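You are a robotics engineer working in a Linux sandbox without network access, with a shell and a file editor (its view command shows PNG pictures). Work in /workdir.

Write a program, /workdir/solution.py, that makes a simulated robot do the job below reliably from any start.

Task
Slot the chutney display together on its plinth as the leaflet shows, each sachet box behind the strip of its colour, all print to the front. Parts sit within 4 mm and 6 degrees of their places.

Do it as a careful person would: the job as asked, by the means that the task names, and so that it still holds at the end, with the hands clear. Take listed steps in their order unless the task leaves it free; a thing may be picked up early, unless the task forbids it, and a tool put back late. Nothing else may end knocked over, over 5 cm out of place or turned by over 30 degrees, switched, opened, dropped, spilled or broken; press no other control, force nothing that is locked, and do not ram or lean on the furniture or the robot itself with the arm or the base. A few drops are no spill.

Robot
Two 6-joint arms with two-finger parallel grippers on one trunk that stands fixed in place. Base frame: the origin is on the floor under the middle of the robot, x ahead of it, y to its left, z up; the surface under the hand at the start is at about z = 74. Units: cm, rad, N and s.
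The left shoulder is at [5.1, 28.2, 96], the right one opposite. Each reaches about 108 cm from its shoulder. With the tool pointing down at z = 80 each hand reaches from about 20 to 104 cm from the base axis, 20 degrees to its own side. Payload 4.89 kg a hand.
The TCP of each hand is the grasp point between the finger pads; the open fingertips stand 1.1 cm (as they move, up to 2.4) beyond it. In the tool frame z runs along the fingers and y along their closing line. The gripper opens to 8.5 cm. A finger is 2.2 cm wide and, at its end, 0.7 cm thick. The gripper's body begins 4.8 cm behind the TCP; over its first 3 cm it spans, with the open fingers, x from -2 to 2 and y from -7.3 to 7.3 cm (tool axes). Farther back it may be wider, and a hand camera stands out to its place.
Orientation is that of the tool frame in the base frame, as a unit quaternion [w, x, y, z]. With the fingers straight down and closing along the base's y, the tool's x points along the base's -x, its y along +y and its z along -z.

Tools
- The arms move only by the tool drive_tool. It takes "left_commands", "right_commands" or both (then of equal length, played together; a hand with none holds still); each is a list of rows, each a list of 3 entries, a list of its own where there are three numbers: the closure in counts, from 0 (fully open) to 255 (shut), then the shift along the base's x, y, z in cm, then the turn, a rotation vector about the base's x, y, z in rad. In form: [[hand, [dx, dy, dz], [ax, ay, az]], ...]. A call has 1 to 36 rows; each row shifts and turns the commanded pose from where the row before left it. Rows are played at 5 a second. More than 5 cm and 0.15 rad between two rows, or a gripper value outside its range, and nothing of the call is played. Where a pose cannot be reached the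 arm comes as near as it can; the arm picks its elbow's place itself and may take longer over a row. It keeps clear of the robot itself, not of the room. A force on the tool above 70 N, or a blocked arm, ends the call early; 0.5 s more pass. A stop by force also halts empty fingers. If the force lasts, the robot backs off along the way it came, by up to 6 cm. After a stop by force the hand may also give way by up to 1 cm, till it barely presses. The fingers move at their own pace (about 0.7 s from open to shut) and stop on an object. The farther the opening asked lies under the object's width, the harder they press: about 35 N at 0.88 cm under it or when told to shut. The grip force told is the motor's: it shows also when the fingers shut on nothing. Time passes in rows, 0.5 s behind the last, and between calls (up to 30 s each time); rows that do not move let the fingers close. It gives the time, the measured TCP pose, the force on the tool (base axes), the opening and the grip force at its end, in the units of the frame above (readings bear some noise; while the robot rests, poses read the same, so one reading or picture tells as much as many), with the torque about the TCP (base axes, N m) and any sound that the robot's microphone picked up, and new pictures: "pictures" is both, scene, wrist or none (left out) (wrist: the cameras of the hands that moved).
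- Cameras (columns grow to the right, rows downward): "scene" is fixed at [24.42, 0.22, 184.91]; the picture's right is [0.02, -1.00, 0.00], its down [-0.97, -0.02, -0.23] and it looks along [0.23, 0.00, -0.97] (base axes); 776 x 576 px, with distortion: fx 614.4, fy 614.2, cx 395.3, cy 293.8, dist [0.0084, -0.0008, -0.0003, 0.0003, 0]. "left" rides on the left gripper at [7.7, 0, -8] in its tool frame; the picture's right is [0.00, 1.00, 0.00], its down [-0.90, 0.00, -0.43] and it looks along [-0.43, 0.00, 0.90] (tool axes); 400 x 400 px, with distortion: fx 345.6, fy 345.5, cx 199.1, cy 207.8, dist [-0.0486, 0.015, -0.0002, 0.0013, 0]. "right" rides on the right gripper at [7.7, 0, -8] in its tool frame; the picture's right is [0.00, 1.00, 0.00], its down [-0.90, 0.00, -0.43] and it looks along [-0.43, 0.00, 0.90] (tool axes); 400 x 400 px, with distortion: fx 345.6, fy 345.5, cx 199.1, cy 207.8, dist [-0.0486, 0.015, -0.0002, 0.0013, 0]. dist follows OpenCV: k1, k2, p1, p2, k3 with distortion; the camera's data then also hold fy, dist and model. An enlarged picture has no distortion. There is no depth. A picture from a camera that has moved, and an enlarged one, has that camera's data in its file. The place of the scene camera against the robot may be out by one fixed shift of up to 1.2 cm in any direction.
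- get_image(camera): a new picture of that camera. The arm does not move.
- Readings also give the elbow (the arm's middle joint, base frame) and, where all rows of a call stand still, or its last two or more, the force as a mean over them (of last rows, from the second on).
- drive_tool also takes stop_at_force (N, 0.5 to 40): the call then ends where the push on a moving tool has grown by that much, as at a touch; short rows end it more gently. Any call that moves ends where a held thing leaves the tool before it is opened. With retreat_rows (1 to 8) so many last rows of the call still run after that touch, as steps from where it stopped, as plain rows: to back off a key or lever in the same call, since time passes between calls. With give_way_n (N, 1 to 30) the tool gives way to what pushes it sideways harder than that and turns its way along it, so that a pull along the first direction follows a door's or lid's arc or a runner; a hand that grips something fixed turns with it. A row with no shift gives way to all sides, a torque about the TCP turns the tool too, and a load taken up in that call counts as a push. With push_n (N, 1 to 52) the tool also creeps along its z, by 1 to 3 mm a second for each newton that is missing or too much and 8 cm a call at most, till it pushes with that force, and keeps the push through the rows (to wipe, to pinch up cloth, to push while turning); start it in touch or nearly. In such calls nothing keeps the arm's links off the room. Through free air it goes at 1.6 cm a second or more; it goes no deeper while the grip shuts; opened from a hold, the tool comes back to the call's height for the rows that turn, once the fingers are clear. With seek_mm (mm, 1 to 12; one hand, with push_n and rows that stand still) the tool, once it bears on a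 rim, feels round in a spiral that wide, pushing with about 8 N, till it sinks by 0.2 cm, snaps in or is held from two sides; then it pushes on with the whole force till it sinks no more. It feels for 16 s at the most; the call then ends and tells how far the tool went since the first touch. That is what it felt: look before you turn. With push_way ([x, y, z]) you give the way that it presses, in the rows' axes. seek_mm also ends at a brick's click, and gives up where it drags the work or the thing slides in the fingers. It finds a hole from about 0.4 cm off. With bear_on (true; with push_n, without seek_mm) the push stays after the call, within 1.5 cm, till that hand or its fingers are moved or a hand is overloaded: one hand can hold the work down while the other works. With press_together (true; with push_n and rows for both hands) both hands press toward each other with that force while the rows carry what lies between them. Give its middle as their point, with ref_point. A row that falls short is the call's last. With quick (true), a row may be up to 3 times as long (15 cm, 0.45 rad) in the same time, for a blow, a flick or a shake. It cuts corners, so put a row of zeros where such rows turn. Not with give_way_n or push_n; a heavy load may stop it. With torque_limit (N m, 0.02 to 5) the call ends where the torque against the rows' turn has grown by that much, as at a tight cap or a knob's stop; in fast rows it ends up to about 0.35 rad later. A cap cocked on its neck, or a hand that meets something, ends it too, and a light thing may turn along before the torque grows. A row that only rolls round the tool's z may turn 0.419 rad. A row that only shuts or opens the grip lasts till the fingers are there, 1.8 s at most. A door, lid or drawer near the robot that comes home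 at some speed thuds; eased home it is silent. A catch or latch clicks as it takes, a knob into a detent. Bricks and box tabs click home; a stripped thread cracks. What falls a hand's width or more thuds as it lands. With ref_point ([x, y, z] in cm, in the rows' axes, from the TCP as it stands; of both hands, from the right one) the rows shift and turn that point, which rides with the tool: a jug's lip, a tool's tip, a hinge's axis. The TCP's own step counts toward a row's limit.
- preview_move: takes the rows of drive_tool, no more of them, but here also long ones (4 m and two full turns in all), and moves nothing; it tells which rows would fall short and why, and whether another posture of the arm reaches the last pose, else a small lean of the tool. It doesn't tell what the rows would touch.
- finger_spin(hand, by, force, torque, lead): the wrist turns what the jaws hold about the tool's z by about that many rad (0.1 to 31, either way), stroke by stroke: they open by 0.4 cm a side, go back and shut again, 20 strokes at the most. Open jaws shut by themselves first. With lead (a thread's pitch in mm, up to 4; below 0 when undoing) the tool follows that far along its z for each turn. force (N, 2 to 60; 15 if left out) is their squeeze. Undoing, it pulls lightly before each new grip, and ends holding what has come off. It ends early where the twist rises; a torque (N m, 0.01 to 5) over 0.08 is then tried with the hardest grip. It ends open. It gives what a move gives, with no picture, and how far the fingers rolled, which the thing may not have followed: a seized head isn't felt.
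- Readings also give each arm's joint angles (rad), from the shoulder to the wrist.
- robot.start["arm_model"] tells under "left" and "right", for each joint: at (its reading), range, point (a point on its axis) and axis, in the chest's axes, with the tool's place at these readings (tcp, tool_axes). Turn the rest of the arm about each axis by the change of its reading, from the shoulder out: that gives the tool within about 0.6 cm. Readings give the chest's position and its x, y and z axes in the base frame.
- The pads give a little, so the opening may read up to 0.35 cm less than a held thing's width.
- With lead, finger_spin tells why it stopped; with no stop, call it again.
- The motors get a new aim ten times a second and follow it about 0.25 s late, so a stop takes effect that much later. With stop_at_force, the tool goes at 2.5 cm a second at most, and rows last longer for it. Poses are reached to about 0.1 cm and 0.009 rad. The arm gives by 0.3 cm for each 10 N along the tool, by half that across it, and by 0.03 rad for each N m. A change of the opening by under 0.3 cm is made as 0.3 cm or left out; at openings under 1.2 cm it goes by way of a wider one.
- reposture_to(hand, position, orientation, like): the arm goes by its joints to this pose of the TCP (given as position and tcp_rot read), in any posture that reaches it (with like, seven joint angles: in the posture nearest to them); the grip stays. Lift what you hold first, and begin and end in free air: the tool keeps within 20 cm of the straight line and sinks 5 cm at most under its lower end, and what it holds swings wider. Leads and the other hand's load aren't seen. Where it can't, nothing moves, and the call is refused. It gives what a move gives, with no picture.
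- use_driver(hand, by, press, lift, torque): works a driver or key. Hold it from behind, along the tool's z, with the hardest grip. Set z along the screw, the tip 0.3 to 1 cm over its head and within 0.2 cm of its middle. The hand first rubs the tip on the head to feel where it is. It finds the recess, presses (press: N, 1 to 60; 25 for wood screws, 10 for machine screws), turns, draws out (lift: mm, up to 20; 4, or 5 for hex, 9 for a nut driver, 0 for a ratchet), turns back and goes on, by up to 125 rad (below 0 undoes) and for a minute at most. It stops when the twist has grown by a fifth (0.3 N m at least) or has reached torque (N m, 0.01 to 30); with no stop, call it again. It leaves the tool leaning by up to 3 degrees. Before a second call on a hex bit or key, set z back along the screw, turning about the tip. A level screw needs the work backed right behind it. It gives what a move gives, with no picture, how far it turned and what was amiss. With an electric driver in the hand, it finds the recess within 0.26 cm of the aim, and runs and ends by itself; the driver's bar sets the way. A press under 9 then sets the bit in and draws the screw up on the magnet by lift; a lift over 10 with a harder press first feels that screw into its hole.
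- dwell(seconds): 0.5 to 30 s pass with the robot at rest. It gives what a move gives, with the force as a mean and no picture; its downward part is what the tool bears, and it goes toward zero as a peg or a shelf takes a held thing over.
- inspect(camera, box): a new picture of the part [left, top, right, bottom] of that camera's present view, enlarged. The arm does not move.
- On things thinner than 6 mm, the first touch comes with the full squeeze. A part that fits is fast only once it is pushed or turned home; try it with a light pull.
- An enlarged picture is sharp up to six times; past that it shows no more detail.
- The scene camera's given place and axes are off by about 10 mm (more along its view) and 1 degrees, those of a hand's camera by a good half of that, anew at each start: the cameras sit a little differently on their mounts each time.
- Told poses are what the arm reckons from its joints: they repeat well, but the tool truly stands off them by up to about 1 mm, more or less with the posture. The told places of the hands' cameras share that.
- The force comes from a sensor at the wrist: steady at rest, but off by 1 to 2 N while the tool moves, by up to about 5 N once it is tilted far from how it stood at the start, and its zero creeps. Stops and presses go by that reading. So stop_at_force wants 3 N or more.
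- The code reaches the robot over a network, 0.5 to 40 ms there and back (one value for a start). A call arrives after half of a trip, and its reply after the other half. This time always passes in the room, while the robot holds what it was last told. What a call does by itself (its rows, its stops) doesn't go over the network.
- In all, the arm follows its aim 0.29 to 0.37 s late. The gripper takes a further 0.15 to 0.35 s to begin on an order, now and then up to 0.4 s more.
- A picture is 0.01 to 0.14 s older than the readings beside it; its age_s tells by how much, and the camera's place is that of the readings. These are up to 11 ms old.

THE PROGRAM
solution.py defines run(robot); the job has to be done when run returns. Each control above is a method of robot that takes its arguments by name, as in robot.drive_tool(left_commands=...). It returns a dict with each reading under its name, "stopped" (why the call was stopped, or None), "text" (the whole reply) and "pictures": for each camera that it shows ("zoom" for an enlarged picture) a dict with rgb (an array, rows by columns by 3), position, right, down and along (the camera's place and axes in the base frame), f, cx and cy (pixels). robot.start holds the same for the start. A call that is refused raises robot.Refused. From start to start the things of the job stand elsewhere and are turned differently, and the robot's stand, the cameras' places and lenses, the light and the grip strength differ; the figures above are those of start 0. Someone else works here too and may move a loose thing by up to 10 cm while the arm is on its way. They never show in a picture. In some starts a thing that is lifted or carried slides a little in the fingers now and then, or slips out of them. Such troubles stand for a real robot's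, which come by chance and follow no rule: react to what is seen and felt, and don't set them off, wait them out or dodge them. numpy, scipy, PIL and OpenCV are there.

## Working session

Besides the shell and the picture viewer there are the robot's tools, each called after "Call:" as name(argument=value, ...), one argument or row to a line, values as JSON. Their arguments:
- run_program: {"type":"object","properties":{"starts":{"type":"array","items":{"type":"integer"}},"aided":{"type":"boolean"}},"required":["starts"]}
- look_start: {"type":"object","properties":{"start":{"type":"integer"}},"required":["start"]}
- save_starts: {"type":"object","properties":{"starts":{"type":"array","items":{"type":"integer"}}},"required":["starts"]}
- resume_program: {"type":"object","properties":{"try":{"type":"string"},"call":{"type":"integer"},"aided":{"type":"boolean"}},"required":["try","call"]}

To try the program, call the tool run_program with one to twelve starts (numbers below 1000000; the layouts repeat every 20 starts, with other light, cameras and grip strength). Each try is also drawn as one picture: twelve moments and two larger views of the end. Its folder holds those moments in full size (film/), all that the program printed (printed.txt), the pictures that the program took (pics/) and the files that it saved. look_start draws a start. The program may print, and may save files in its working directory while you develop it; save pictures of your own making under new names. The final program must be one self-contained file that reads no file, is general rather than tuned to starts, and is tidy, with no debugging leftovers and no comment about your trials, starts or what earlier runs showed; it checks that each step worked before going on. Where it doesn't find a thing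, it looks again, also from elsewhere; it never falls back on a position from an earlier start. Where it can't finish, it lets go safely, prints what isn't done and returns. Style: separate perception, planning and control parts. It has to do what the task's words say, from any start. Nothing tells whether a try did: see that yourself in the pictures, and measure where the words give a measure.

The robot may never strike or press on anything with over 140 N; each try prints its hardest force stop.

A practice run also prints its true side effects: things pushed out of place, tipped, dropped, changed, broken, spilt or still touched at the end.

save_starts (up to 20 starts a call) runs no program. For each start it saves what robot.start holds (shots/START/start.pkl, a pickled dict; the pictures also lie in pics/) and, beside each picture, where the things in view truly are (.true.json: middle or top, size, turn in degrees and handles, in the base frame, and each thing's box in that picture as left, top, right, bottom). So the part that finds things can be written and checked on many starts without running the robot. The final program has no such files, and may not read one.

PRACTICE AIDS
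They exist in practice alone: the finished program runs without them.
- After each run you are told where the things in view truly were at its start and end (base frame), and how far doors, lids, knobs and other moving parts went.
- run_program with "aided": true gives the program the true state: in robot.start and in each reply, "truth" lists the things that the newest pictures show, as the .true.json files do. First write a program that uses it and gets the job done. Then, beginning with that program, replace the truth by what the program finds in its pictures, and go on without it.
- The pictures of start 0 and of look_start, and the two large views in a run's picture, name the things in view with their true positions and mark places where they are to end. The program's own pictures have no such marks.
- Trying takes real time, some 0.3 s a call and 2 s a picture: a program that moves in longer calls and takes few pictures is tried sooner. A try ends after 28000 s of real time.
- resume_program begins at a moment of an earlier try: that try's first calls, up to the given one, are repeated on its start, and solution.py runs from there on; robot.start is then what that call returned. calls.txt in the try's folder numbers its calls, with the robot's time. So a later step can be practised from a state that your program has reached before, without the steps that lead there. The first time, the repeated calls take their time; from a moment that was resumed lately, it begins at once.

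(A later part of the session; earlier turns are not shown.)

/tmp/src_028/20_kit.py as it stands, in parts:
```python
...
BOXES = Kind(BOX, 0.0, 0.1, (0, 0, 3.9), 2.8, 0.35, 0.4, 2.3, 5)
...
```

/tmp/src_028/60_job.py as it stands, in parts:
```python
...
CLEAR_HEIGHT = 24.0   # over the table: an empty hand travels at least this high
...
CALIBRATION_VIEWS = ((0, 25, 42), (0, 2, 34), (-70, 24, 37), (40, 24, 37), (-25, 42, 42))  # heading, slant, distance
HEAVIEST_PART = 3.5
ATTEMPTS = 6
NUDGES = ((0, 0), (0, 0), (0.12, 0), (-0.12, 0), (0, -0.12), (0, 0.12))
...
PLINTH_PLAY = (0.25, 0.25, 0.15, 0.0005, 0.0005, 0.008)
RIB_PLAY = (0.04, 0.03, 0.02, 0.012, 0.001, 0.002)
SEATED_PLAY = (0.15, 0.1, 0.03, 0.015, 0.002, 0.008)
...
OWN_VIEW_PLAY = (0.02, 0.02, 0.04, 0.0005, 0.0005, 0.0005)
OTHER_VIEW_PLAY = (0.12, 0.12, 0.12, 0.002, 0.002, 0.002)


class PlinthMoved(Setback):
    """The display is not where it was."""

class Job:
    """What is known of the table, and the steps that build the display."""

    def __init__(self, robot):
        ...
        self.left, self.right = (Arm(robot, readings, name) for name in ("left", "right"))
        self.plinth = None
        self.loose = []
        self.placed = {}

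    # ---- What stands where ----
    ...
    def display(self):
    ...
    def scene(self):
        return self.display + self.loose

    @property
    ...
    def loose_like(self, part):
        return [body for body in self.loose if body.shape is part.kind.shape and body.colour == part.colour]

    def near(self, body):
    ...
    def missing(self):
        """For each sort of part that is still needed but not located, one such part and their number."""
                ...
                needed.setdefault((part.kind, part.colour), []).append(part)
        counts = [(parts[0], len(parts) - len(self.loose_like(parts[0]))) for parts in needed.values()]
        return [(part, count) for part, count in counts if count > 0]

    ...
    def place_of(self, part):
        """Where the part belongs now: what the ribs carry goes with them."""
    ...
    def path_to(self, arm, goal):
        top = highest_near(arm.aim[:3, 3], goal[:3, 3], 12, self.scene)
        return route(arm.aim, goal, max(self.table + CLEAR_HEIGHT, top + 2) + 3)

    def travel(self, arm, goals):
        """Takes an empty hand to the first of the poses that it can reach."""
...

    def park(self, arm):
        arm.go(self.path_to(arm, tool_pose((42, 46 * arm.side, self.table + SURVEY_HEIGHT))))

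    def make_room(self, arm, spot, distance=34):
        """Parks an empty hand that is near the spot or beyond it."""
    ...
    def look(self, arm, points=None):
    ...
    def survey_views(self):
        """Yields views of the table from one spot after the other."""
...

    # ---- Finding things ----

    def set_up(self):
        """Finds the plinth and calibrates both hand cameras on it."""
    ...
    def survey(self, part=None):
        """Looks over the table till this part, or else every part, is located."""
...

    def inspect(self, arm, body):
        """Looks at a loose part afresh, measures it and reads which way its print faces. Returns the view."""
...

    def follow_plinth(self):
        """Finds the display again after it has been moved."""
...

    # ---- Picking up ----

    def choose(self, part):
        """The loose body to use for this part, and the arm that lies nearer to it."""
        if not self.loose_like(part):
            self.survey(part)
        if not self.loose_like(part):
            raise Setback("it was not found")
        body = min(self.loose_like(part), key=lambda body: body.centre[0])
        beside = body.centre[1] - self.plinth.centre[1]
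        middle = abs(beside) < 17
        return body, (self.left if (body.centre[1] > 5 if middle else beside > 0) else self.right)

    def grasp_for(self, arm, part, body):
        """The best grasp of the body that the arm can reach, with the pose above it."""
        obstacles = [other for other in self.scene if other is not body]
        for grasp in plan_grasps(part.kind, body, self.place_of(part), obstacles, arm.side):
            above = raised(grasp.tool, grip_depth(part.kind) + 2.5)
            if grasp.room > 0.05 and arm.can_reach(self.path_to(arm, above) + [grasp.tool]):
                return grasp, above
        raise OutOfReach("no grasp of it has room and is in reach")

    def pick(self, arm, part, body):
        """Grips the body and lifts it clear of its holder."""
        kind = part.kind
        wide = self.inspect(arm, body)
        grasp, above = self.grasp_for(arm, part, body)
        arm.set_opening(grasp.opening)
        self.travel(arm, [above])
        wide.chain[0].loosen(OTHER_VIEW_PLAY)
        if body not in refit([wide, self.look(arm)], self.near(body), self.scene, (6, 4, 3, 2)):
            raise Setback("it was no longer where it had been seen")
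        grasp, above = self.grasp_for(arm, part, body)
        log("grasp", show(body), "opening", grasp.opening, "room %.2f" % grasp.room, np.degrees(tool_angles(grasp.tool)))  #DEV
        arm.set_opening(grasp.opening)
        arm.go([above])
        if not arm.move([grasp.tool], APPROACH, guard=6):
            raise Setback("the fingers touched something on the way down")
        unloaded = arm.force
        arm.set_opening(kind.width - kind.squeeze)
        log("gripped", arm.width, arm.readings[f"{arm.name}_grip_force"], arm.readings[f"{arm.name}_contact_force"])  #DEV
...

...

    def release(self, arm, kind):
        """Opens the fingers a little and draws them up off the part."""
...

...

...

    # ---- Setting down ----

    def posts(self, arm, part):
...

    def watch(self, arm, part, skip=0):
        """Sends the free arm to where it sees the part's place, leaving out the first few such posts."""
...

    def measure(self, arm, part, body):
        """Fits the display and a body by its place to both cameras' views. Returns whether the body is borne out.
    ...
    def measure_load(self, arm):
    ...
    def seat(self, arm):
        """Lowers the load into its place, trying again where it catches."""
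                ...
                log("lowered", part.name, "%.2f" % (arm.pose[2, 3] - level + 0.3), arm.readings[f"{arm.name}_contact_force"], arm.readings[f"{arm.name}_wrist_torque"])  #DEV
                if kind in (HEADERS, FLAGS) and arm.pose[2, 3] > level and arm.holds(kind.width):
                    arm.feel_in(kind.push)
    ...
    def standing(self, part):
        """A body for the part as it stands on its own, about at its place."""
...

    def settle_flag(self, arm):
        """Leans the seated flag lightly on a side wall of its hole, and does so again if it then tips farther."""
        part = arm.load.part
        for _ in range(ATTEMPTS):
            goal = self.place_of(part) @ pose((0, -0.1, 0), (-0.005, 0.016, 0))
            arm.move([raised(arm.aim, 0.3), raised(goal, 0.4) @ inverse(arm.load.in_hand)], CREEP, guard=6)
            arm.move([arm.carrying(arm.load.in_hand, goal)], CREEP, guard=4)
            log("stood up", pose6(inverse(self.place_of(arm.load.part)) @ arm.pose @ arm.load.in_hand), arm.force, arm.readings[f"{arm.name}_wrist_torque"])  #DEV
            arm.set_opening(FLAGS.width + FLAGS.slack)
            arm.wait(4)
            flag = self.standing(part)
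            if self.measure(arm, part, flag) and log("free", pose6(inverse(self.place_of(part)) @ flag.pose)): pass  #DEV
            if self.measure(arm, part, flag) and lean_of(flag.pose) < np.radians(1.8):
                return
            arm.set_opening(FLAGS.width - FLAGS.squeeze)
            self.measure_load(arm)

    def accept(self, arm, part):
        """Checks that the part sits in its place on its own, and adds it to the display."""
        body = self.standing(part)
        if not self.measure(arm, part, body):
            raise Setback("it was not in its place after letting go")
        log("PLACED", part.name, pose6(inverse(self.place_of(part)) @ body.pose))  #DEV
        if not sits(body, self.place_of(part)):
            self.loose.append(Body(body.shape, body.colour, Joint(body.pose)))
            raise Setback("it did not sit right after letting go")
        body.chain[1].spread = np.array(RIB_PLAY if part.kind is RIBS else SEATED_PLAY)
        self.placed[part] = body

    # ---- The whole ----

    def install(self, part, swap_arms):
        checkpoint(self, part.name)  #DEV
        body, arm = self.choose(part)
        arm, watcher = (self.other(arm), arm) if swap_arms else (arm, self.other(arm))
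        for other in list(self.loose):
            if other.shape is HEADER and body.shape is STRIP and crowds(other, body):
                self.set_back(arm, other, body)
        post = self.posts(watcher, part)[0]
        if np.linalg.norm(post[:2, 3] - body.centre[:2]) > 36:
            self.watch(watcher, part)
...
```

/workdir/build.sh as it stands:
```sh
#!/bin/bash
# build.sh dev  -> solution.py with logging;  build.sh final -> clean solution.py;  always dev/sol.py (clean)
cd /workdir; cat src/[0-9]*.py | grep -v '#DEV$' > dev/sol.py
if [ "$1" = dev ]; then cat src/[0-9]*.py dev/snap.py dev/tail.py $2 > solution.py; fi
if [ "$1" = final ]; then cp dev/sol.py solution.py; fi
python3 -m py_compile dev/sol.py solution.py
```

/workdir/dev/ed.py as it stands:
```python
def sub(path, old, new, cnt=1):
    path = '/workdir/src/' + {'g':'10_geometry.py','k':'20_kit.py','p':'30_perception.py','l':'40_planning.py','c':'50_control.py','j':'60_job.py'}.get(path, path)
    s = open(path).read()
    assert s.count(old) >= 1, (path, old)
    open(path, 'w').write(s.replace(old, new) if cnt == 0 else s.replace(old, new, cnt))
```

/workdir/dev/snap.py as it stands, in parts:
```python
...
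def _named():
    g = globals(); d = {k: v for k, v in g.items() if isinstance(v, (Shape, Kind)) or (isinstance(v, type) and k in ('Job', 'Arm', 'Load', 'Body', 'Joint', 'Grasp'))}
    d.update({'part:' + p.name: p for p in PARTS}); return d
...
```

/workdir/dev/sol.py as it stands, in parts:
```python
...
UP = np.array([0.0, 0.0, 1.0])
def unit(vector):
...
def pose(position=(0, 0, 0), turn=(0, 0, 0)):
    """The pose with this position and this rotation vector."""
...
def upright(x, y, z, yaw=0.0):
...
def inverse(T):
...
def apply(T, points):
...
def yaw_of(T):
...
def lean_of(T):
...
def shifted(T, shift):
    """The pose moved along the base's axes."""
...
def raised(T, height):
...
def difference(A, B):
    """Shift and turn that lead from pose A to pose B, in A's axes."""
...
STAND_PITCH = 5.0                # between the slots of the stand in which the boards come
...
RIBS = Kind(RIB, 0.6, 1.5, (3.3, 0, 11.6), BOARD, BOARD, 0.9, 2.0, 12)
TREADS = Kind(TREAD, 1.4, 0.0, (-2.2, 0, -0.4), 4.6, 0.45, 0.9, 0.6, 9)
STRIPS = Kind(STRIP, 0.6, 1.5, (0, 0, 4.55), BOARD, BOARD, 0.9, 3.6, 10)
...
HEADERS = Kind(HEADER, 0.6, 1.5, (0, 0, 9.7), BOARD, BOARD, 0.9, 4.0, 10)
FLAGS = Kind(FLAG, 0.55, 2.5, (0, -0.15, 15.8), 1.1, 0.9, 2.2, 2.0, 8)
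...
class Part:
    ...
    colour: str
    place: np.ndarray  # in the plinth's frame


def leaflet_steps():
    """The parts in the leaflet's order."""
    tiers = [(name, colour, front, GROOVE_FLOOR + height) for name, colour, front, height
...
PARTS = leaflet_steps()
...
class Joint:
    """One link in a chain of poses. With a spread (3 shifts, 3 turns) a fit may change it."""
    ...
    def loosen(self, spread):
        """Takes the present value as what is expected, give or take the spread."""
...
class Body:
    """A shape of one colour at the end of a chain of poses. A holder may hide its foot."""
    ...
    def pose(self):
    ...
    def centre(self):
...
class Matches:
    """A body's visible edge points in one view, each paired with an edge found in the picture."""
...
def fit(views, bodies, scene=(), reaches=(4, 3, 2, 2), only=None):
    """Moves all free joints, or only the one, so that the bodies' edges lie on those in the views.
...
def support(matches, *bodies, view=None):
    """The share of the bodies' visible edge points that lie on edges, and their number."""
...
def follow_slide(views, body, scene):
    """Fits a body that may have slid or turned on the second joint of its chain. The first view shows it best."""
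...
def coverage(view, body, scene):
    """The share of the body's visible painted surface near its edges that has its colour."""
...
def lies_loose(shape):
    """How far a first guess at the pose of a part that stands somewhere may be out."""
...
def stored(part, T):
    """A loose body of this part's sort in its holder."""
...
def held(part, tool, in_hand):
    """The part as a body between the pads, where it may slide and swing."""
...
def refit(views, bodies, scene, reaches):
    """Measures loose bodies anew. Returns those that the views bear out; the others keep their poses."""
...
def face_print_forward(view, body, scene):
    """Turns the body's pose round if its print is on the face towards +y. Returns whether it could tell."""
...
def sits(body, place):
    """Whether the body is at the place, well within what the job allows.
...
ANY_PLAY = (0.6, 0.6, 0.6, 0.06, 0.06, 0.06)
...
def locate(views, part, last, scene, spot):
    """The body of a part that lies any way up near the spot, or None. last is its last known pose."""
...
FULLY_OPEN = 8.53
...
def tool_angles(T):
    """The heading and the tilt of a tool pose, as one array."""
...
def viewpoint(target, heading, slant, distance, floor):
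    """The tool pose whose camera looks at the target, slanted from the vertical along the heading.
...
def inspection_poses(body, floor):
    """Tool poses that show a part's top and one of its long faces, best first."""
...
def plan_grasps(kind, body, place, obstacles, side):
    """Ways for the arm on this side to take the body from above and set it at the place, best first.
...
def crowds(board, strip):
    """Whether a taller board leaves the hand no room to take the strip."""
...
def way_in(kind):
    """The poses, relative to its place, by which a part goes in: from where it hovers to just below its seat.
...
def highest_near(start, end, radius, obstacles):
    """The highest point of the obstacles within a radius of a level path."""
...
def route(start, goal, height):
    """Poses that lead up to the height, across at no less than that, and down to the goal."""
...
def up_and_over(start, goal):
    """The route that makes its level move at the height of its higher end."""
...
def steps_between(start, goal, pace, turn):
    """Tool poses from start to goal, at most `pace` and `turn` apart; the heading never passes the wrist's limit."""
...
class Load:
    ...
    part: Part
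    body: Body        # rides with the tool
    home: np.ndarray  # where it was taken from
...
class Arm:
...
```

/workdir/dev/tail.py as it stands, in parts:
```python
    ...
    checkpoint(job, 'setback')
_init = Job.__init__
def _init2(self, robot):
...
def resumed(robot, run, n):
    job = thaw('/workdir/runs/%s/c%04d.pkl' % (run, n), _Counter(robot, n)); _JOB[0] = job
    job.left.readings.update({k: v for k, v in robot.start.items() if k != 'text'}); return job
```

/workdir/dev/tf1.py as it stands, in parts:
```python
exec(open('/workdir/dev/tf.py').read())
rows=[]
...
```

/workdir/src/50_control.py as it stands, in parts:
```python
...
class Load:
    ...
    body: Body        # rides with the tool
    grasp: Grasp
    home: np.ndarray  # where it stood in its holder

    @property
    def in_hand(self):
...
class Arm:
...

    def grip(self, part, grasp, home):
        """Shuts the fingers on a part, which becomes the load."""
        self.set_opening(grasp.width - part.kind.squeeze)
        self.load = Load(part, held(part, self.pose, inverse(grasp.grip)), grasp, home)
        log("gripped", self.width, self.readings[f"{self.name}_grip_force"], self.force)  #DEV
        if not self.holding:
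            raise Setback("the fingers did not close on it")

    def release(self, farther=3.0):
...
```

```bash
cd /workdir && python3 - <<'EOF'
import sys; sys.path.insert(0,'/workdir/dev')
from ed import sub
sub('c','''    def grip(self, part, grasp, home):
        """Shuts the fingers on a part, which becomes the load."""
        self.set_opening(grasp.width - part.kind.squeeze)
        self.load = Load(part, held(part, self.pose, inverse(grasp.grip)), grasp, home)
        log("gripped", self.width, self.readings[f"{self.name}_grip_force"], self.force)  #DEV
        if not self.holding:
            raise Setback("the fingers did not close on it")
''','''    def grip(self, part, grasp, home):
        """Shuts the fingers on a part, which becomes the load."""
        self.set_opening(grasp.width - part.kind.squeeze)
        body = held(part, self.pose, inverse(grasp.grip))
        self.load = Load(part, body, grasp, body.pose, home)
        log("gripped", self.width, self.readings[f"{self.name}_grip_force"], self.force)  #DEV
''')
sub('c','''    grasp: Grasp
    home: np.ndarray  # where it stood in its holder
''','''    grasp: Grasp
    origin: np.ndarray  # where it was gripped
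    home: np.ndarray    # where it stood in its holder
''')
sub('c','''    body: Body        # rides with the tool''','''    body: Body          # rides with the tool''')
sub('k','''    place: np.ndarray  # in the plinth's frame
''','''    place: np.ndarray  # in the plinth's frame

    def looks_like(self, body):
        return body.shape is self.kind.shape and body.colour == self.colour
''')

s=open('src/60_job.py').read()
def between(a,b,new):
    global s
    i=s.index(a); j=s.index(b,i) if b else len(s)
    s=s[:i]+new+s[j:]
def rep(a,b):
    global s
    assert a in s,a
    s=s.replace(a,b,1)
rep('''HEAVIEST_PART = 3.5
''','''HANDOVER_SPOTS = ((46, 0), (54, 0), (38, 0))
HEAVIEST_PART = 3.5
''')
rep('''class Job:
''','''@dataclass(eq=False)
class Stray:
    """A part that is neither in its holder nor known to be in its place."""
    part: Part
    body: Body        # where it was last known to be
    home: np.ndarray  # where it stood in its holder
    views: list = ()  # those that show it there; none while it is lost


class Job:
''')
rep('''        self.plinth = None
        self.loose = []
        self.placed = {}
''','''        self.plinth = self.stand = self.extent = None
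        self.loose, self.strays = [], []
        self.placed, self.homes = {}, {}
        self.setbacks, self.tried = 0, []  # with the present part
''')
rep('''        return self.display + self.loose
''','''        return self.display + self.loose + [stray.body for stray in self.strays if stray.views]
''')
rep('''        return [body for body in self.loose if body.shape is part.kind.shape and body.colour == part.colour]
''','''        return list(filter(part.looks_like, self.loose))

    def site(self, body):
        """The room for a hand that works on the body."""
        others = [other for other in self.scene + [self.stand] if other and other is not body]
        return Site(self.table, self.extent, sorted(others, key=lambda other: np.linalg.norm(other.centre - body.centre)))
''')
rep('''        counts = [(parts[0], len(parts) - len(self.loose_like(parts[0]))) for parts in needed.values()]
''','''        known = self.loose + [stray.body for stray in self.strays]
        counts = [(parts[0], len(parts) - sum(map(parts[0].looks_like, known))) for parts in needed.values()]
''')
rep('''        return route(arm.aim, goal, max(self.table + CLEAR_HEIGHT, top + 2) + 3)
''','''        lowest = swept(hand_points(0), arm.aim, goal)[:, 2].min()
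        return route(arm.aim, goal, max(self.table + CLEAR_HEIGHT, top + 2) + 0.6 - lowest)
''')
rep('''    def park(self, arm):''','''    def descend(self, arm, goal):
        """Takes an empty hand to over the goal, and down to it with care."""
        self.make_room(self.other(arm), goal)
        arm.go(self.path_to(arm, goal)[:2])
        if not arm.move([goal], APPROACH, guard=6):
            raise Setback("the hand touched something on its way down")

    def arms_for(self, spot):
        """Both arms, the one on the spot's side first."""
        beside = spot[1] - self.plinth.centre[1]
        left = spot[1] > 5 if abs(beside) < 17 else beside > 0
        return (self.left, self.right) if left else (self.right, self.left)

    def park(self, arm):''')
rep('''    # ---- Finding things ----
''','''    def views_round(self, spot):
        """Views of a spot on the table from all round."""
        arm, other = self.arms_for(spot)
        self.make_room(other, pose(spot), 45)
        arm.set_opening(FULLY_OPEN)
        views = []
        for heading in np.radians((-120, -60, 0, 60, 120)):
            with contextlib.suppress(OutOfReach):
                self.travel(arm, [viewpoint(spot + 3 * UP, heading, np.radians(slant), 42, self.floor)
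                                  for slant in (30, 18)])
                views.append(self.look(arm))
        return views

    # ---- Finding things ----
''')
between('    def inspect(self, arm, body):','    def follow_plinth','''    def resurvey(self, spot):
        """Forgets the loose parts round a spot and finds them anew. Those that no longer stand count as strays."""
        forgotten = [body for body in self.loose if np.linalg.norm(body.centre - spot) < 32]
        self.loose = [body for body in self.loose if body not in forgotten]
        self.survey()
        for part, count in self.missing():
            for body in sorted(filter(part.looks_like, forgotten), key=lambda body: np.linalg.norm(body.centre - spot))[:count]:
                self.strays.append(Stray(part, body, body.pose))

    def inspect(self, arm, body):
        """Looks at a loose part afresh, measures it and reads which way its print faces. Returns the view.

        After repeated setbacks it looks from elsewhere.
        """
        arm.set_opening(FULLY_OPEN)
        self.make_room(self.other(arm), body.pose)
        goals = [T for T in inspection_poses(body, self.floor) if self.site(body).overstep(T, FULLY_OPEN) < np.inf]
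        self.travel(arm, goals[self.setbacks // 2:] + goals)
        near = self.near(body)
        view = self.look(arm, np.vstack([other.corners for other in near]))
        found = refit([view], near, self.scene, (12, 8, 5, 3, 2))
        log("inspect", show(body), body in found, len(found), len(near))  #DEV
        if body not in found:
            self.resurvey(body.centre)
            raise Setback("it was no longer where it had been seen")
        if body.shape.print_area and not face_print_forward(view, body, self.scene):
            raise Setback("its print could not be made out")
        return view

    def leads(self, stray):
        """Yields spots where a stray part may lie: under where it was last, then wherever its colour shows."""
        yield stray.body.centre
        for view in self.survey_views():
            spots = patches_of(view, stray.part.colour, self.scene, self.table)
            yield from sorted(spots, key=lambda spot: np.linalg.norm(spot - stray.body.centre))

    def relocate(self, stray, spot, again=True):
        """Looks for a stray part from all round a spot, and again from round the part if it lies well off that."""
        spot = np.r_[spot[:2], self.table]
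        views = self.views_round(spot)
        if len(views) < 2:
            return
        if stray.part.kind in (RIBS, STRIPS, HEADERS):
            self.stand = find_stand(views, stray.home, self.table, self.scene) or self.stand
        obstacles = self.site(stray.body).obstacles
        keep("locate", stray.part, stray.body.pose, views, obstacles, spot, _TRUTH)  #DEV
        body = locate(views, stray.part, stray.body.pose, obstacles, spot)
        log("LOCATED", stray.part.name, body and show(body), body and truth_error(self, body))  #DEV
        if body is None:
            return
        stray.body = body
        if again and np.linalg.norm((body.centre - spot)[:2]) > 12:
            return self.relocate(stray, body.centre, again=False)
        stray.views = views
        near = [other for other in self.loose if np.linalg.norm(other.centre - body.centre) < 16]
        for other in near:
            other.chain[0].loosen(lies_loose(other.shape))
        matches = fit(views, near + [body], obstacles, (7, 5, 3, 2))
        dump("relocate", views[::2], matches)  #DEV

    def seek(self, stray):
        """Finds out how a stray part lies. One that has landed in its place is added to the display."""
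        stray.views, searched = [], []
        for spot in self.leads(stray):
            if all(np.linalg.norm((spot - other)[:2]) > 12 for other in searched):
                searched.append(spot)
                self.relocate(stray, spot)
            if stray.views or len(searched) == ATTEMPTS:
                break
        miss = difference(self.place_of(stray.part), stray.body.pose)
        if stray.views and np.linalg.norm(miss[:3]) < 1 and np.linalg.norm(miss[3:]) < 0.12:
            watcher, other = self.arms_for(stray.body.centre)
            self.watch(watcher, stray.part)
            self.accept(other, stray)

''')
between('    # ---- Picking up ----','    # ---- Setting down ----','''    # ---- Picking up ----

    def choose(self, part):
        """The loose body to use for this part."""
        if not self.loose_like(part) and any(sought.looks_like(self.standing(part)) for sought, _ in self.missing()):
            self.survey(part)
        if not self.loose_like(part):
            raise Setback("it was not found")
        return min(self.loose_like(part), key=lambda body: body.centre[0])

    def reaches(self, arm, body, grasp):
        return arm.can_reach(self.path_to(arm, body.pose @ grasp.ready) + [body.pose @ T for T in grasp.way])

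    def grasp_for(self, arm, part, body):
        """The best grasp of a stored body that the arm can reach."""
        obstacles = [other for other in self.scene if other is not body]
        for grasp in plan_grasps(part.kind, body, self.place_of(part), obstacles, arm.side):
            if self.reaches(arm, body, grasp):
                return grasp
        raise OutOfReach("no grasp of it has room and is in reach")

    def close_in(self, arm, body, grasp):
        """Brings the open fingers from just before the body to where they grip it."""
        log("grasp", show(body), "opening %.1f" % grasp.opening, "width %.1f" % grasp.width, grasp.tips, grasp.final, len(grasp.way), np.degrees(tool_angles(body.pose @ grasp.way[0])))  #DEV
        arm.set_opening(grasp.opening)
        arm.go([body.pose @ grasp.ready])
        if not arm.move([body.pose @ T for T in grasp.way], APPROACH, guard=6):
            raise Setback("the fingers touched something on their way in")

    def lift(self, arm, unloaded):
        """Lifts what has just been gripped clear of its holder. unloaded is the force from before the grip."""
        arm.check_load()
        gripped, axis = arm.aim, arm.load.origin[:3, 2]
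        free = arm.move([shifted(gripped, 3 * (axis if axis[2] > 0.99 else UP))], APPROACH, guard=12)
        log("lifted", free, arm.force - unloaded, arm.width)  #DEV
        mishap(self, arm, "lifted")  #DEV
        arm.check_load()
        if not free or (unloaded - arm.force)[2] > HEAVIEST_PART:
            arm.move([gripped], CREEP, guard=12)
            self.let_go(arm)
            raise Setback("it did not come free")

    def pick(self, arm, part, body):
        """Takes a part out of its holder."""
        wide = self.inspect(arm, body)
        grasp = self.grasp_for(arm, part, body)
        arm.set_opening(grasp.opening)
        self.travel(arm, [body.pose @ grasp.ready])
        wide.chain[0].loosen(OTHER_VIEW_PLAY)
        if body not in refit([wide, self.look(arm)], self.near(body), self.scene, (6, 4, 3, 2)):
            raise Setback("it was no longer where it had been seen")
        grasp = self.grasp_for(arm, part, body)
        self.close_in(arm, body, grasp)
        unloaded = arm.force
        arm.grip(part, grasp, upright(*body.pose[:3, 3], yaw_of(body.pose)))
        self.loose.remove(body)
        self.lift(arm, unloaded)

    def rescue_plan(self, stray, body):
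        """An arm and the best grasp in its reach for a stray part that lies like the body, or None."""
        grasps = plan_rescues(stray.part.kind, body, self.place_of(stray.part), self.site(stray.body), self.tried)
        for grasp in itertools.islice(grasps, 12):
            for arm in self.arms_for(body.centre):
                if self.reaches(arm, body, grasp):
                    return arm, grasp
        return None

    def push(self, stray):
        """Slides a stray part to where it can be gripped."""
        for start, end, moved in plan_pushes(stray.body, self.site(stray.body)):
            arms = [arm for arm in self.arms_for(moved.centre) if arm.can_reach(self.path_to(arm, start) + [end])]
            log("   push?", (end - start)[:3, 3], len(arms))  #DEV
            if arms and self.rescue_plan(stray, moved):
                arm = arms[0]
                arm.set_opening(0)
                self.descend(arm, start)
                stray.body, stray.views = moved, []
                arm.move([end], APPROACH, guard=6)
                log("pushed", arm.pose[:3, 3] - start[:3, 3], arm.force)  #DEV
                clear = shifted(arm.aim, unit((start - end)[:3, 3]))
                arm.move([clear, raised(clear, 6)], APPROACH, guard=8)
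                return
        raise Setback("it lies where it cannot be gripped")

    def rescue(self, part, stray):
        """Takes up a stray part. Returns the arm that then holds it from above."""
        for _ in range(3):
            for arm in (self.left, self.right):
                self.park(arm)
            plan = self.rescue_plan(stray, stray.body)
            if plan:
                break
            self.push(stray)
            self.seek(stray)
            if not stray.views:
                raise Setback("it was not found again")
        else:
            raise Setback("it could not be pushed to where it can be gripped")
        (arm, grasp), body = plan, stray.body
        self.tried.append(grasp)
        arm.set_opening(grasp.opening)
        self.descend(arm, body.pose @ grasp.ready)
        for view in stray.views:
            view.chain[0].loosen(OTHER_VIEW_PLAY)
        near = self.look(arm)
        matches = fit(stray.views + [near], [body], self.site(body).obstacles, (6, 4, 3, 2))
        dump("rescue", [near], matches); log("   support %.2f/%d" % support(matches, body, view=near), truth_error(self, body))  #DEV
        if coverage(near, body, self.scene) < 0.5:
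            raise Setback("it was no longer where it had been seen")
        self.close_in(arm, body, grasp)
        unloaded = arm.force
        arm.grip(part, grasp, stray.home)
        self.strays.remove(stray)
        self.lift(arm, unloaded)
        return arm if fit_to_set(grasp, self.place_of(part)) else self.hand_over(arm)

    def meeting(self, giver, taker):
        """The grasp by which the one hand takes the other's load, and the load's pose for that."""
        load = giver.load
        kind, tool = load.part.kind, inverse(load.in_hand)
        plans = plan_handovers(kind, load.grasp, tool, self.place_of(load.part), giver.side)
        for (grasp, T), spot in itertools.product(plans[:8], HANDOVER_SPOTS):
            goal = shifted(T, (*spot, self.floor + 1 - min(apply(T, kind.shape.corners)[:, 2].min(), -6)))
            if (giver.can_reach(up_and_over(giver.aim, goal @ tool))
                    and taker.can_reach([backed(goal @ grasp.ready, 6), goal @ grasp.grip])):
                return grasp, goal
        raise Setback("it could not be passed to the other hand")

    def hand_over(self, giver):
        """Passes the load to the other hand, which takes it by its top. Returns that arm."""
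        load, taker = giver.load, self.other(giver)
        self.park(taker)
        grasp, goal = self.meeting(giver, taker)
        log("handover", grasp.tips, goal[:3, 3], np.degrees(tool_angles(goal @ grasp.grip)), np.degrees(tool_angles(goal @ inverse(load.in_hand))))  #DEV
        self.carry(giver, goal)
        taker.set_opening(grasp.opening)
        taker.go([backed(goal @ grasp.ready, distance) for distance in (12, 6)])
        giver.check_load()
        own, other = self.look(giver), self.look(taker)
        load.body.chain[1].loosen(ANY_PLAY)
        follow_slide([own], load.body, self.scene)
        seen = Body(load.body.shape, load.body.colour, Joint(load.body.pose, HANDOVER_PLAY))
        matches = fit([other], [seen], self.scene, (10, 7, 5, 3, 2))
        dump("handover", [own, other], matches + [Matches(own, load.body, [], 2)]); log("   slide", pose6(load.body.chain[1].T), "seen", pose6(inverse(load.body.pose) @ seen.pose), "%.2f/%d" % support(matches, seen), truth_error(self, seen))  #DEV
        if taker.move([seen.pose @ grasp.ready, seen.pose @ grasp.grip], APPROACH, guard=6):
            taker.grip(load.part, grasp, load.home)
            if taker.holding:
                giver.release(farther=12)
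                self.park(giver)
                taker.check_load()
                return taker
            taker.release()
        taker.go([backed(taker.aim, 10)])
        self.park(taker)
        raise Setback("the other hand did not get hold of it")

    # ---- Carrying and putting back ----

    def carry(self, arm, goal):
        """Brings the arm's load over everything to this pose."""
        tool = goal @ inverse(arm.load.in_hand)
        corners = swept(apply(arm.load.in_hand, arm.load.body.shape.corners), arm.aim, tool)
        top = highest_near(arm.aim[:3, 3], tool[:3, 3], np.linalg.norm(corners[:, :2], axis=1).max() + 3, self.scene)
        lowest = min(corners[:, 2].min(), swept(hand_points(0), arm.aim, tool)[:, 2].min())
        far = np.linalg.norm((tool - arm.aim)[:2, 3]) > 2 or np.linalg.norm(difference(arm.aim, tool)[3:]) > 0.15
        path = route(arm.aim, tool, max(top + 2.5, self.table + 22) - lowest) if far else up_and_over(arm.aim, tool)
        mishap(self, arm, "carry", path)  #DEV
        arrived = arm.move(path[:2], CARRY)
        arm.check_load()
        if not arrived:
            raise OutOfReach("it could not be carried there")
        arm.move([tool], APPROACH, guard=6)
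        arm.check_load()

    def let_go(self, arm):
        """Opens the hand. Till its load has been seen again, it counts as a stray, which is returned."""
        load = arm.load
        body = Body(load.part.kind.shape, load.part.colour, Joint(arm.pose @ load.in_hand))
        self.strays.append(Stray(load.part, body, load.home))
        arm.release()
        return self.strays[-1]

    def put_down(self, arm, spots):
        """Sets the load into its holder at the first of these poses near by that takes it."""
        load, kind = arm.load, arm.load.part.kind
        slide = load.body.chain[1]
        for spot, aside in itertools.product(spots, (0, 0.15, -0.15, 0)):
            hover, near, *way = (spot @ pose((0, aside, 0)) @ stage for stage in way_home(kind))
            arm.move(up_and_over(arm.aim, raised(hover, 1.5) @ inverse(load.in_hand)), APPROACH, guard=20)
            arm.check_load()
            known = slide.T
            follow_slide([self.look(arm)], load.body, self.scene)
            log("   slide", pose6(slide.T))  #DEV
            if np.all(np.abs(difference(known, slide.T)) < OWN_VIEW_DOUBT):
                slide.T = known
            arm.move([hover @ inverse(load.in_hand)], APPROACH, guard=6)
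            tool = inverse(hover) @ arm.carrying(load.in_hand, hover)
            arm.move([T @ tool for T in [near] + way], CREEP, guard=kind.push)
            log("put down", aside, "%.2f" % (arm.pose - way[-1] @ tool)[2, 3], arm.force)  #DEV
            arm.check_load()
            if (arm.pose - way[-1] @ tool)[2, 3] < 0.6:
                arm.release()
                self.loose.append(stored(load.part, spot))
                return
        self.let_go(arm)

    def put_back(self, arm):
        """Takes the load back to its holder or, if it is held any way, to where it lay."""
        load = arm.load
        arm.check_load()
        if fit_to_set(load.grasp, load.home):
            self.carry(arm, raised(load.home, load.part.kind.sunk + 3))
            self.put_down(arm, [load.home])
        else:
            self.carry(arm, raised(load.origin, 2))

    def make_way(self, arm, strip):
        """Moves the header one slot away from a strip in the stand if it leaves the hand no room there."""
        header = next(part for part in PARTS if part.kind is HEADERS)
        for body in [body for body in filter(header.looks_like, self.scene) if crowds(body, strip)]:
            if body in self.loose:
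                self.pick(arm, header, body)
                mishap(self, arm, "carry", [raised(arm.aim, 2)] * 2)  #DEV
            else:
                arm = self.rescue(header, next(stray for stray in self.strays if stray.body is body))
                self.carry(arm, raised(arm.load.home, 5))
            home = arm.load.home
            away = home[:3, 1] * np.sign(home[:3, 1] @ (home[:3, 3] - strip.centre))
            self.put_down(arm, [shifted(home, STAND_PITCH * away), home])
            if not self.loose_like(header):
                raise Setback("the header did not go into another slot of the stand")

''')
rep("and arm.holds(kind.width):","and arm.holding:")
between('    def settle_flag(self, arm):',None,'''    def settle_flag(self, arm):
        """Leans the seated flag lightly on a side wall of its hole, and does so again if it then tips farther."""
        load = arm.load
        for chances in (2, 1, 0):
            goal = self.place_of(load.part) @ pose((0, -0.1, 0), (-0.005, 0.016, 0))
            arm.move([raised(arm.aim, 0.3), raised(goal, 0.4) @ inverse(arm.load.in_hand)], CREEP, guard=6)
            arm.move([arm.carrying(arm.load.in_hand, goal)], CREEP, guard=4)
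            log("stood up", pose6(inverse(self.place_of(arm.load.part)) @ arm.pose @ arm.load.in_hand), arm.force, arm.readings[f"{arm.name}_wrist_torque"])  #DEV
            arm.set_opening(FLAGS.width + FLAGS.slack)
            arm.wait(4)
            flag = self.standing(load.part)
            seen = self.measure(arm, load.part, flag)
            log("free", seen, pose6(inverse(self.place_of(load.part)) @ flag.pose))  #DEV
            if not (chances and seen) or lean_of(flag.pose) < np.radians(1.9):
                return
            arm.move([flag.pose @ load.grasp.grip], CREEP, guard=4)
            arm.grip(load.part, load.grasp, load.home)
            self.measure_load(arm)

    def accept(self, arm, stray):
        """Adds a part to the display if it sits in its place on its own. Returns whether it does."""
        part, body = stray.part, self.standing(stray.part)
        seen = self.measure(arm, part, body)
        log("PLACED", part.name, seen, pose6(inverse(self.place_of(part)) @ body.pose))  #DEV
        if not seen or not sits(body, self.place_of(part)):
            return False
        body.chain[1].spread = np.array(RIB_PLAY if part.kind is RIBS else SEATED_PLAY)
        self.placed[part], self.homes[part] = body, stray.home
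        self.strays.remove(stray)
        return True

    def review(self):
        """Looks the display over from both sides. Parts that have left their places count as strays."""
        corners = np.vstack([body.corners for body in self.display])
        views = []
        for arm in (self.left, self.right):
            self.watch(arm, PARTS[-3])
            views.append(self.look(arm, corners))
            views[-1].chain[0].loosen(OTHER_VIEW_PLAY)
        self.plinth.chain[0].loosen(PLINTH_PLAY)
        matches = fit(views, self.display, self.scene, (7, 5, 3, 2))
        dump("review", views, matches)  #DEV
        for part, known in list(self.placed.items()):
            body = self.standing(part)
            others = [other for other in self.scene if other is not known]
            matches = fit(views, [body], others, (7, 5, 3, 2), only=body.chain[1])
            log("   review", part.name, "%.2f/%d" % support(matches, body), pose6(inverse(self.place_of(part)) @ body.pose), sits(body, self.place_of(part)))  #DEV
            if part.kind not in (RIBS, TREADS) and (support(matches, body)[0] < 0.5 or not sits(body, self.place_of(part))):
                del self.placed[part]
                self.strays.append(Stray(part, Body(known.shape, known.colour, Joint(known.pose)), self.homes[part]))

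    # ---- The whole ----

    def take(self, part, swap_arms):
        """Takes a part of this sort, a stray one before any other. Returns the arm that holds it."""
        for stray in self.strays:
            if stray.views and part.looks_like(stray.body):
                return self.rescue(part, stray)
        body = self.choose(part)
        arm, watcher = self.arms_for(body.centre)[::-1 if swap_arms else 1]
        if part.kind is STRIPS:
            self.make_way(arm, body)
        if np.linalg.norm(self.posts(watcher, part)[0][:2, 3] - body.centre[:2]) > 36:
            self.watch(watcher, part)
        self.pick(arm, part, body)
        return arm

    def install(self, part, swap_arms):
        checkpoint(self, part.name)  #DEV
        for stray in list(self.strays):
            if not stray.views or part.looks_like(stray.body):
                self.seek(stray)
        if part in self.placed:
            return
        arm = self.take(part, swap_arms)
        self.carry(arm, self.place_of(part) @ way_in(part.kind)[0])
        self.watch(self.other(arm), part)
        self.seat(arm)
        if part.kind is FLAGS:
            self.settle_flag(arm)
        if not self.accept(arm, self.let_go(arm)):
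            raise Setback("it did not sit in its place after letting go")

    def recover(self):
        """Leaves both hands empty and clear of the work. What cannot be put back is lowered till it touches."""
        for arm in (self.left, self.right):
            if not arm.load and arm.aim[2, 3] < self.floor - 2:
                arm.move([backed(arm.aim, 6)], APPROACH, guard=8)
            if arm.load:
                with contextlib.suppress(Setback):
                    self.put_back(arm)
            if arm.load and arm.holding:
                arm.move([raised(arm.aim, self.table - arm.load.body.corners[:, 2].min())], APPROACH, guard=4)
            if arm.load:
                self.let_go(arm)

    def persist(self, part):
        """Installs the part, starting afresh after each setback."""
        self.setbacks, self.tried, swap_arms = 0, [], False
        while part not in self.placed:
            try:
                self.install(part, swap_arms)
            except Setback as setback:
                log("SETBACK", part.name, setback)  #DEV
                trouble(self, part, setback)  #DEV
                self.setbacks += 1
                self.recover()
                if self.setbacks == ATTEMPTS:
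                    raise Setback(f"the {part.name} failed, as {setback}")
                if isinstance(setback, PlinthMoved):
                    self.follow_plinth()
                swap_arms ^= isinstance(setback, OutOfReach)

    def take_stock(self):
        """Finds the plinth and the parts, and notes how far they spread."""
        self.set_up()
        self.survey()
        corners = np.vstack([body.corners for body in self.scene])
        self.extent = corners.min(0), corners.max(0)

    def build(self):
        """Installs all parts, and again those that a last look finds out of place."""
        for _ in range(2):
            for part in PARTS:
                self.persist(part)
            self.review()
            if not self.strays:
                return
        raise Setback("parts kept leaving their places")


def run(robot):
    job = Job(robot)
    try:
        job.take_stock()
        job.build()
        print("The display is built.")
    except Setback as setback:
        print(f"Stopped: {setback}.")
        print("Not in place:", ", ".join(part.name for part in PARTS if part not in job.placed))
    for arm in (job.left, job.right):
        with contextlib.suppress(Setback):
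            job.park(arm)
''')
rep('''OTHER_VIEW_PLAY = (0.12, 0.12, 0.12, 0.002, 0.002, 0.002)
''','''OTHER_VIEW_PLAY = (0.12, 0.12, 0.12, 0.002, 0.002, 0.002)
HANDOVER_PLAY = (0.3, 0.3, 0.3, 0.02, 0.02, 0.02)
OWN_VIEW_DOUBT = (0.5, 0.5, 0.8, 0.1, 0.06, 0.1)  # a hand's own camera cannot tell a smaller slide of its load
''')
open('src/60_job.py','w').write(s)

t=open('dev/tail.py').read()
t=t.replace("_init = Job.__init__","""_MISHAPS = []   # (part name, stage, height share, across share)
def mishap(job, arm, stage, path=None):
    for m in _MISHAPS:
        if arm.load and m[0] == arm.load.part.name and m[1] == stage:
            _MISHAPS.remove(m)
            if path:
                goal = shifted(arm.aim, m[2] * (path[0] - arm.aim)[:3, 3])
                goals = [goal]
                if m[3]:
                    steps = steps_between(path[0], path[1], 1.0, 0.05); goals = [path[0], steps[int(m[3] * (len(steps) - 1))]]
                arm.move(goals, CARRY)
            arm.set_opening(arm.load.grasp.width + 0.9); arm.lost_hold = True; arm.wait(0.5)
            log('MISHAP', m, arm.pose[:3, 3]); arm.check_load()
_init = Job.__init__""",1)
t=t.replace("""    job.left.readings.update({k: v""","""    for k, v in dict(stand=None, strays=[], homes={}, setbacks=0, tried=[]).items(): job.__dict__.setdefault(k, v)
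    job.left.readings.update({k: v""")
open('dev/tail.py','w').write(t)
t=open('dev/snap.py').read()
t=t.replace("'Joint', 'Grasp'","'Joint', 'Grasp', 'Stray'")
open('dev/snap.py','w').write(t)
EOF
./build.sh dev && python3 -m pyflakes dev/sol.py 2>&1 | head; awk 'length>120 {print FILENAME": "FNR}' dev/sol.py
```

```text
python3.13: No module named pyflakes
dev/sol.py: 1030
dev/sol.py: 1443
dev/sol.py: 1741
dev/sol.py: 1887
dev/sol.py: 2298
```

```bash
cd /workdir && python3 - <<'EOF'
import sys; sys.path.insert(0,'/workdir/dev')
from ed import sub
sub('j','''        if not self.loose_like(part) and any(sought.looks_like(self.standing(part)) for sought, _ in self.missing()):
''','''        if not any(map(part.looks_like, self.loose + [stray.body for stray in self.strays])):
''')
EOF
cat > dev/tf2.py <<'EOF'
exec(open('/workdir/dev/tf.py').read())
for k in (RIBS,TREADS,STRIPS,BOXES,HEADERS,FLAGS):
    t0=time.time(); print(len(all_grasps(k)), '%.1fs'%(time.time()-t0), end='; ')
print()
for f in sorted(glob.glob('/workdir/runs/027*/f_*%s*.pkl'%sys.argv[1])):
    part,last,views,scene,truth=thaw(f)
    spot=np.r_[apply(last,part.kind.shape.centre)[:2],74.0]
    stand=None
    if part.kind in (RIBS,STRIPS,HEADERS):
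        stand=find_stand(views,upright(*last[:2,3],74,yaw_of(last)),74.0,scene)
        ts=[t for t in truth if 'stand' in t['name']]
        se=stand and ts and (stand.centre-min(ts,key=lambda t:np.linalg.norm(np.array(t['centre'])-stand.centre))['centre'])[:2]
    else: se=''
    obs=scene+([stand] if stand else [])
    b=locate(views,part,last,obs,spot)
    if not b: print(f,'NOT FOUND'); continue
    c=np.vstack([o.corners for o in scene]); site=Site(74.0,(c.min(0),c.max(0)),sorted(obs,key=lambda o:np.linalg.norm(o.centre-b.centre)))
    place=scene[0].pose@part.place
    t0=time.time(); g=next(plan_rescues(part.kind,b,place,site,[]),None); how=''
    if not g:
        for start,end,moved in plan_pushes(b,site):
            g=next(plan_rescues(part.kind,moved,place,site,[]),None)
            if g: how='push %s'%(end-start)[:2,3]; b=moved; break
    print(f[23:-4].ljust(22),se,'lean %.0f'%np.degrees(lean_of(b.pose)),'%.1fs'%(time.time()-t0),how,g and ('tips %s w %.1f o %.1f %s %s ang %s over %.1f'%(g.tips.round(1),g.width,g.opening,'final' if g.final else '','scoop' if len(g.way)>1 else '',np.degrees(tool_angles(b.pose@g.way[0])).round(),site.overstep(b.pose@g.way[0],g.opening))))
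EOF
timeout 570 python3 dev/tf2.py ''
```

```text
534 0.1s; 408 0.0s; 1030 0.2s; 392 0.0s; 958 0.2s; 38 0.0s; 
0/f_flag                lean 88 0.1s  tips [ 0.  -0.2 11. ] w 0.8 o 2.2   ang [160.   0.   2.] over 0.0
0/f_green_box           lean 0 0.1s  tips [0.  0.  3.9] w 2.8 o 3.9 final  ang [86. -0. -0.] over 0.0
0/f_header             [-0.03 -0.08] lean 90 0.8s push [ 0.86 -4.72] tips [9.1 0.  6.5] w 0.5 o 3.1  scoop ang [10. 44.  8.] over 0.0
0/f_lowest_tread        lean 6 0.1s  tips [-2.2  0.   0. ] w 4.6 o 5.9 final  ang [88.  0.  6.] over 0.0
0/f_orange_strip       [-0.04 -0.07] lean 4 0.1s  tips [0.  0.  4.5] w 0.5 o 2.7 final  ang [100.  -4.   0.] over 0.0
16/f_left_rib          [-0.12 -0.08] lean 16 1.6s  tips [8.9 0.  5.6] w 0.5 o 1.6   ang [89. 44. 18.] over 0.0
17/f_flag               lean 3 0.0s  tips [ 0.  -0.2 15.8] w 1.1 o 3.3 final  ang [93.  0. -3.] over 1.0
17/f_header            [0.1  0.01] lean 58 0.2s  tips [-0.   0.  11.6] w 0.5 o 2.0 final scoop ang [-90.   0. -38.] over 0.0
17/f_lowest_tread       lean 6 0.1s  tips [-2.2  0.   0. ] w 4.6 o 5.9 final  ang [-92.   0.   6.] over 0.0
17/f_orange_box         lean 0 0.1s  tips [2.2 0.  3.9] w 2.8 o 3.9 final  ang [87. -0. -0.] over 0.0
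17/f_purple_strip      [0.08 0.02] lean 58 1.7s push [ 0.03 -4.8 ] tips [9.2 0.2 2.9] w 6.0 o 7.4   ang [-90.   1. -15.] over 0.0
18/f_flag               lean 2 0.0s  tips [ 0.  -0.2 15.8] w 1.1 o 3.3 final  ang [91. -0. -2.] over 0.0
18/f_green_box          lean 0 0.1s  tips [0.  0.  3.9] w 2.8 o 3.9 final  ang [101.   0.  -0.] over 0.0
18/f_header            [0.08 0.01] lean 5 0.1s  tips [0.  0.  9.7] w 0.5 o 2.7 final  ang [83. -1. -5.] over 0.0
18/f_lowest_tread       lean 6 0.1s  tips [-2.2  0.   0. ] w 4.6 o 5.9 final  ang [-92.   0.   6.] over 0.0
18/f_purple_strip      [0.04 0.01] lean 0 0.1s  tips [0.  0.  4.5] w 0.5 o 2.7 final  ang [83.  0. -0.] over 0.0
19/f_green_box          lean 0 0.1s  tips [0.  0.  3.9] w 2.8 o 3.9 final  ang [95.  0. -0.] over 0.0
19/f_header            [15.06 -0.4 ] lean 91 1.8s  None
19/f_lowest_tread       lean 7 0.1s  tips [-2.2  0.   0. ] w 4.6 o 5.9 final  ang [-88.  -0.   7.] over 0.0
19/f_purple_strip      [0.07 0.01] lean 0 0.1s  tips [0.  0.  4.5] w 0.5 o 2.7 final  ang [88.  0. -0.] over 0.0
3/f_left_rib           [-0.08 -0.07] lean 0 0.1s  tips [ 3.3  0.  11.6] w 0.5 o 2.7 final  ang [-89.   0.  -0.] over 0.0
7/f_left_rib           [ 4.42 -0.3 ] lean 18 1.0s  tips [8.9 0.  5.6] w 0.5 o 1.6   ang [79. 46. 11.] over 0.0
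9/f_left_rib           [-0.04  0.01] lean 0 0.1s  tips [ 3.3  0.  11.6] w 0.5 o 2.7 final  ang [-81.   0.  -0.] over 0.0
```

```bash
cd /workdir && cat > dev/tf3.py <<'EOF'
exec(open('/workdir/dev/tf.py').read())
V=True; rows=[]
for f in ['027_start19/f_header','027_start7/f_left_rib','027_start0/f_header']:
    part,last,views,scene,truth=thaw('/workdir/runs/%s.pkl'%f)
    stand=find_stand(views,upright(*last[:2,3],74,yaw_of(last)),74.0,scene)
    v=views[0]
    rows.append(np.hstack([overlay(v,[stand],scene), cv2.cvtColor((v.likeness('wood')*255).astype(np.uint8),cv2.COLOR_GRAY2BGR), overlay(views[1],[stand],scene)]))
cv2.imwrite('/tmp/o.jpg',np.vstack(rows))
EOF
python3 dev/tf3.py
```

```text
   stand [0.36 0.41 0.48 0.72 0.67 0.68 0.76]
   stand [0.42 0.53 0.56 0.6  0.54 0.59 0.54]
   stand [0.49 0.52 0.57 0.83 0.7  0.79 0.76]
```

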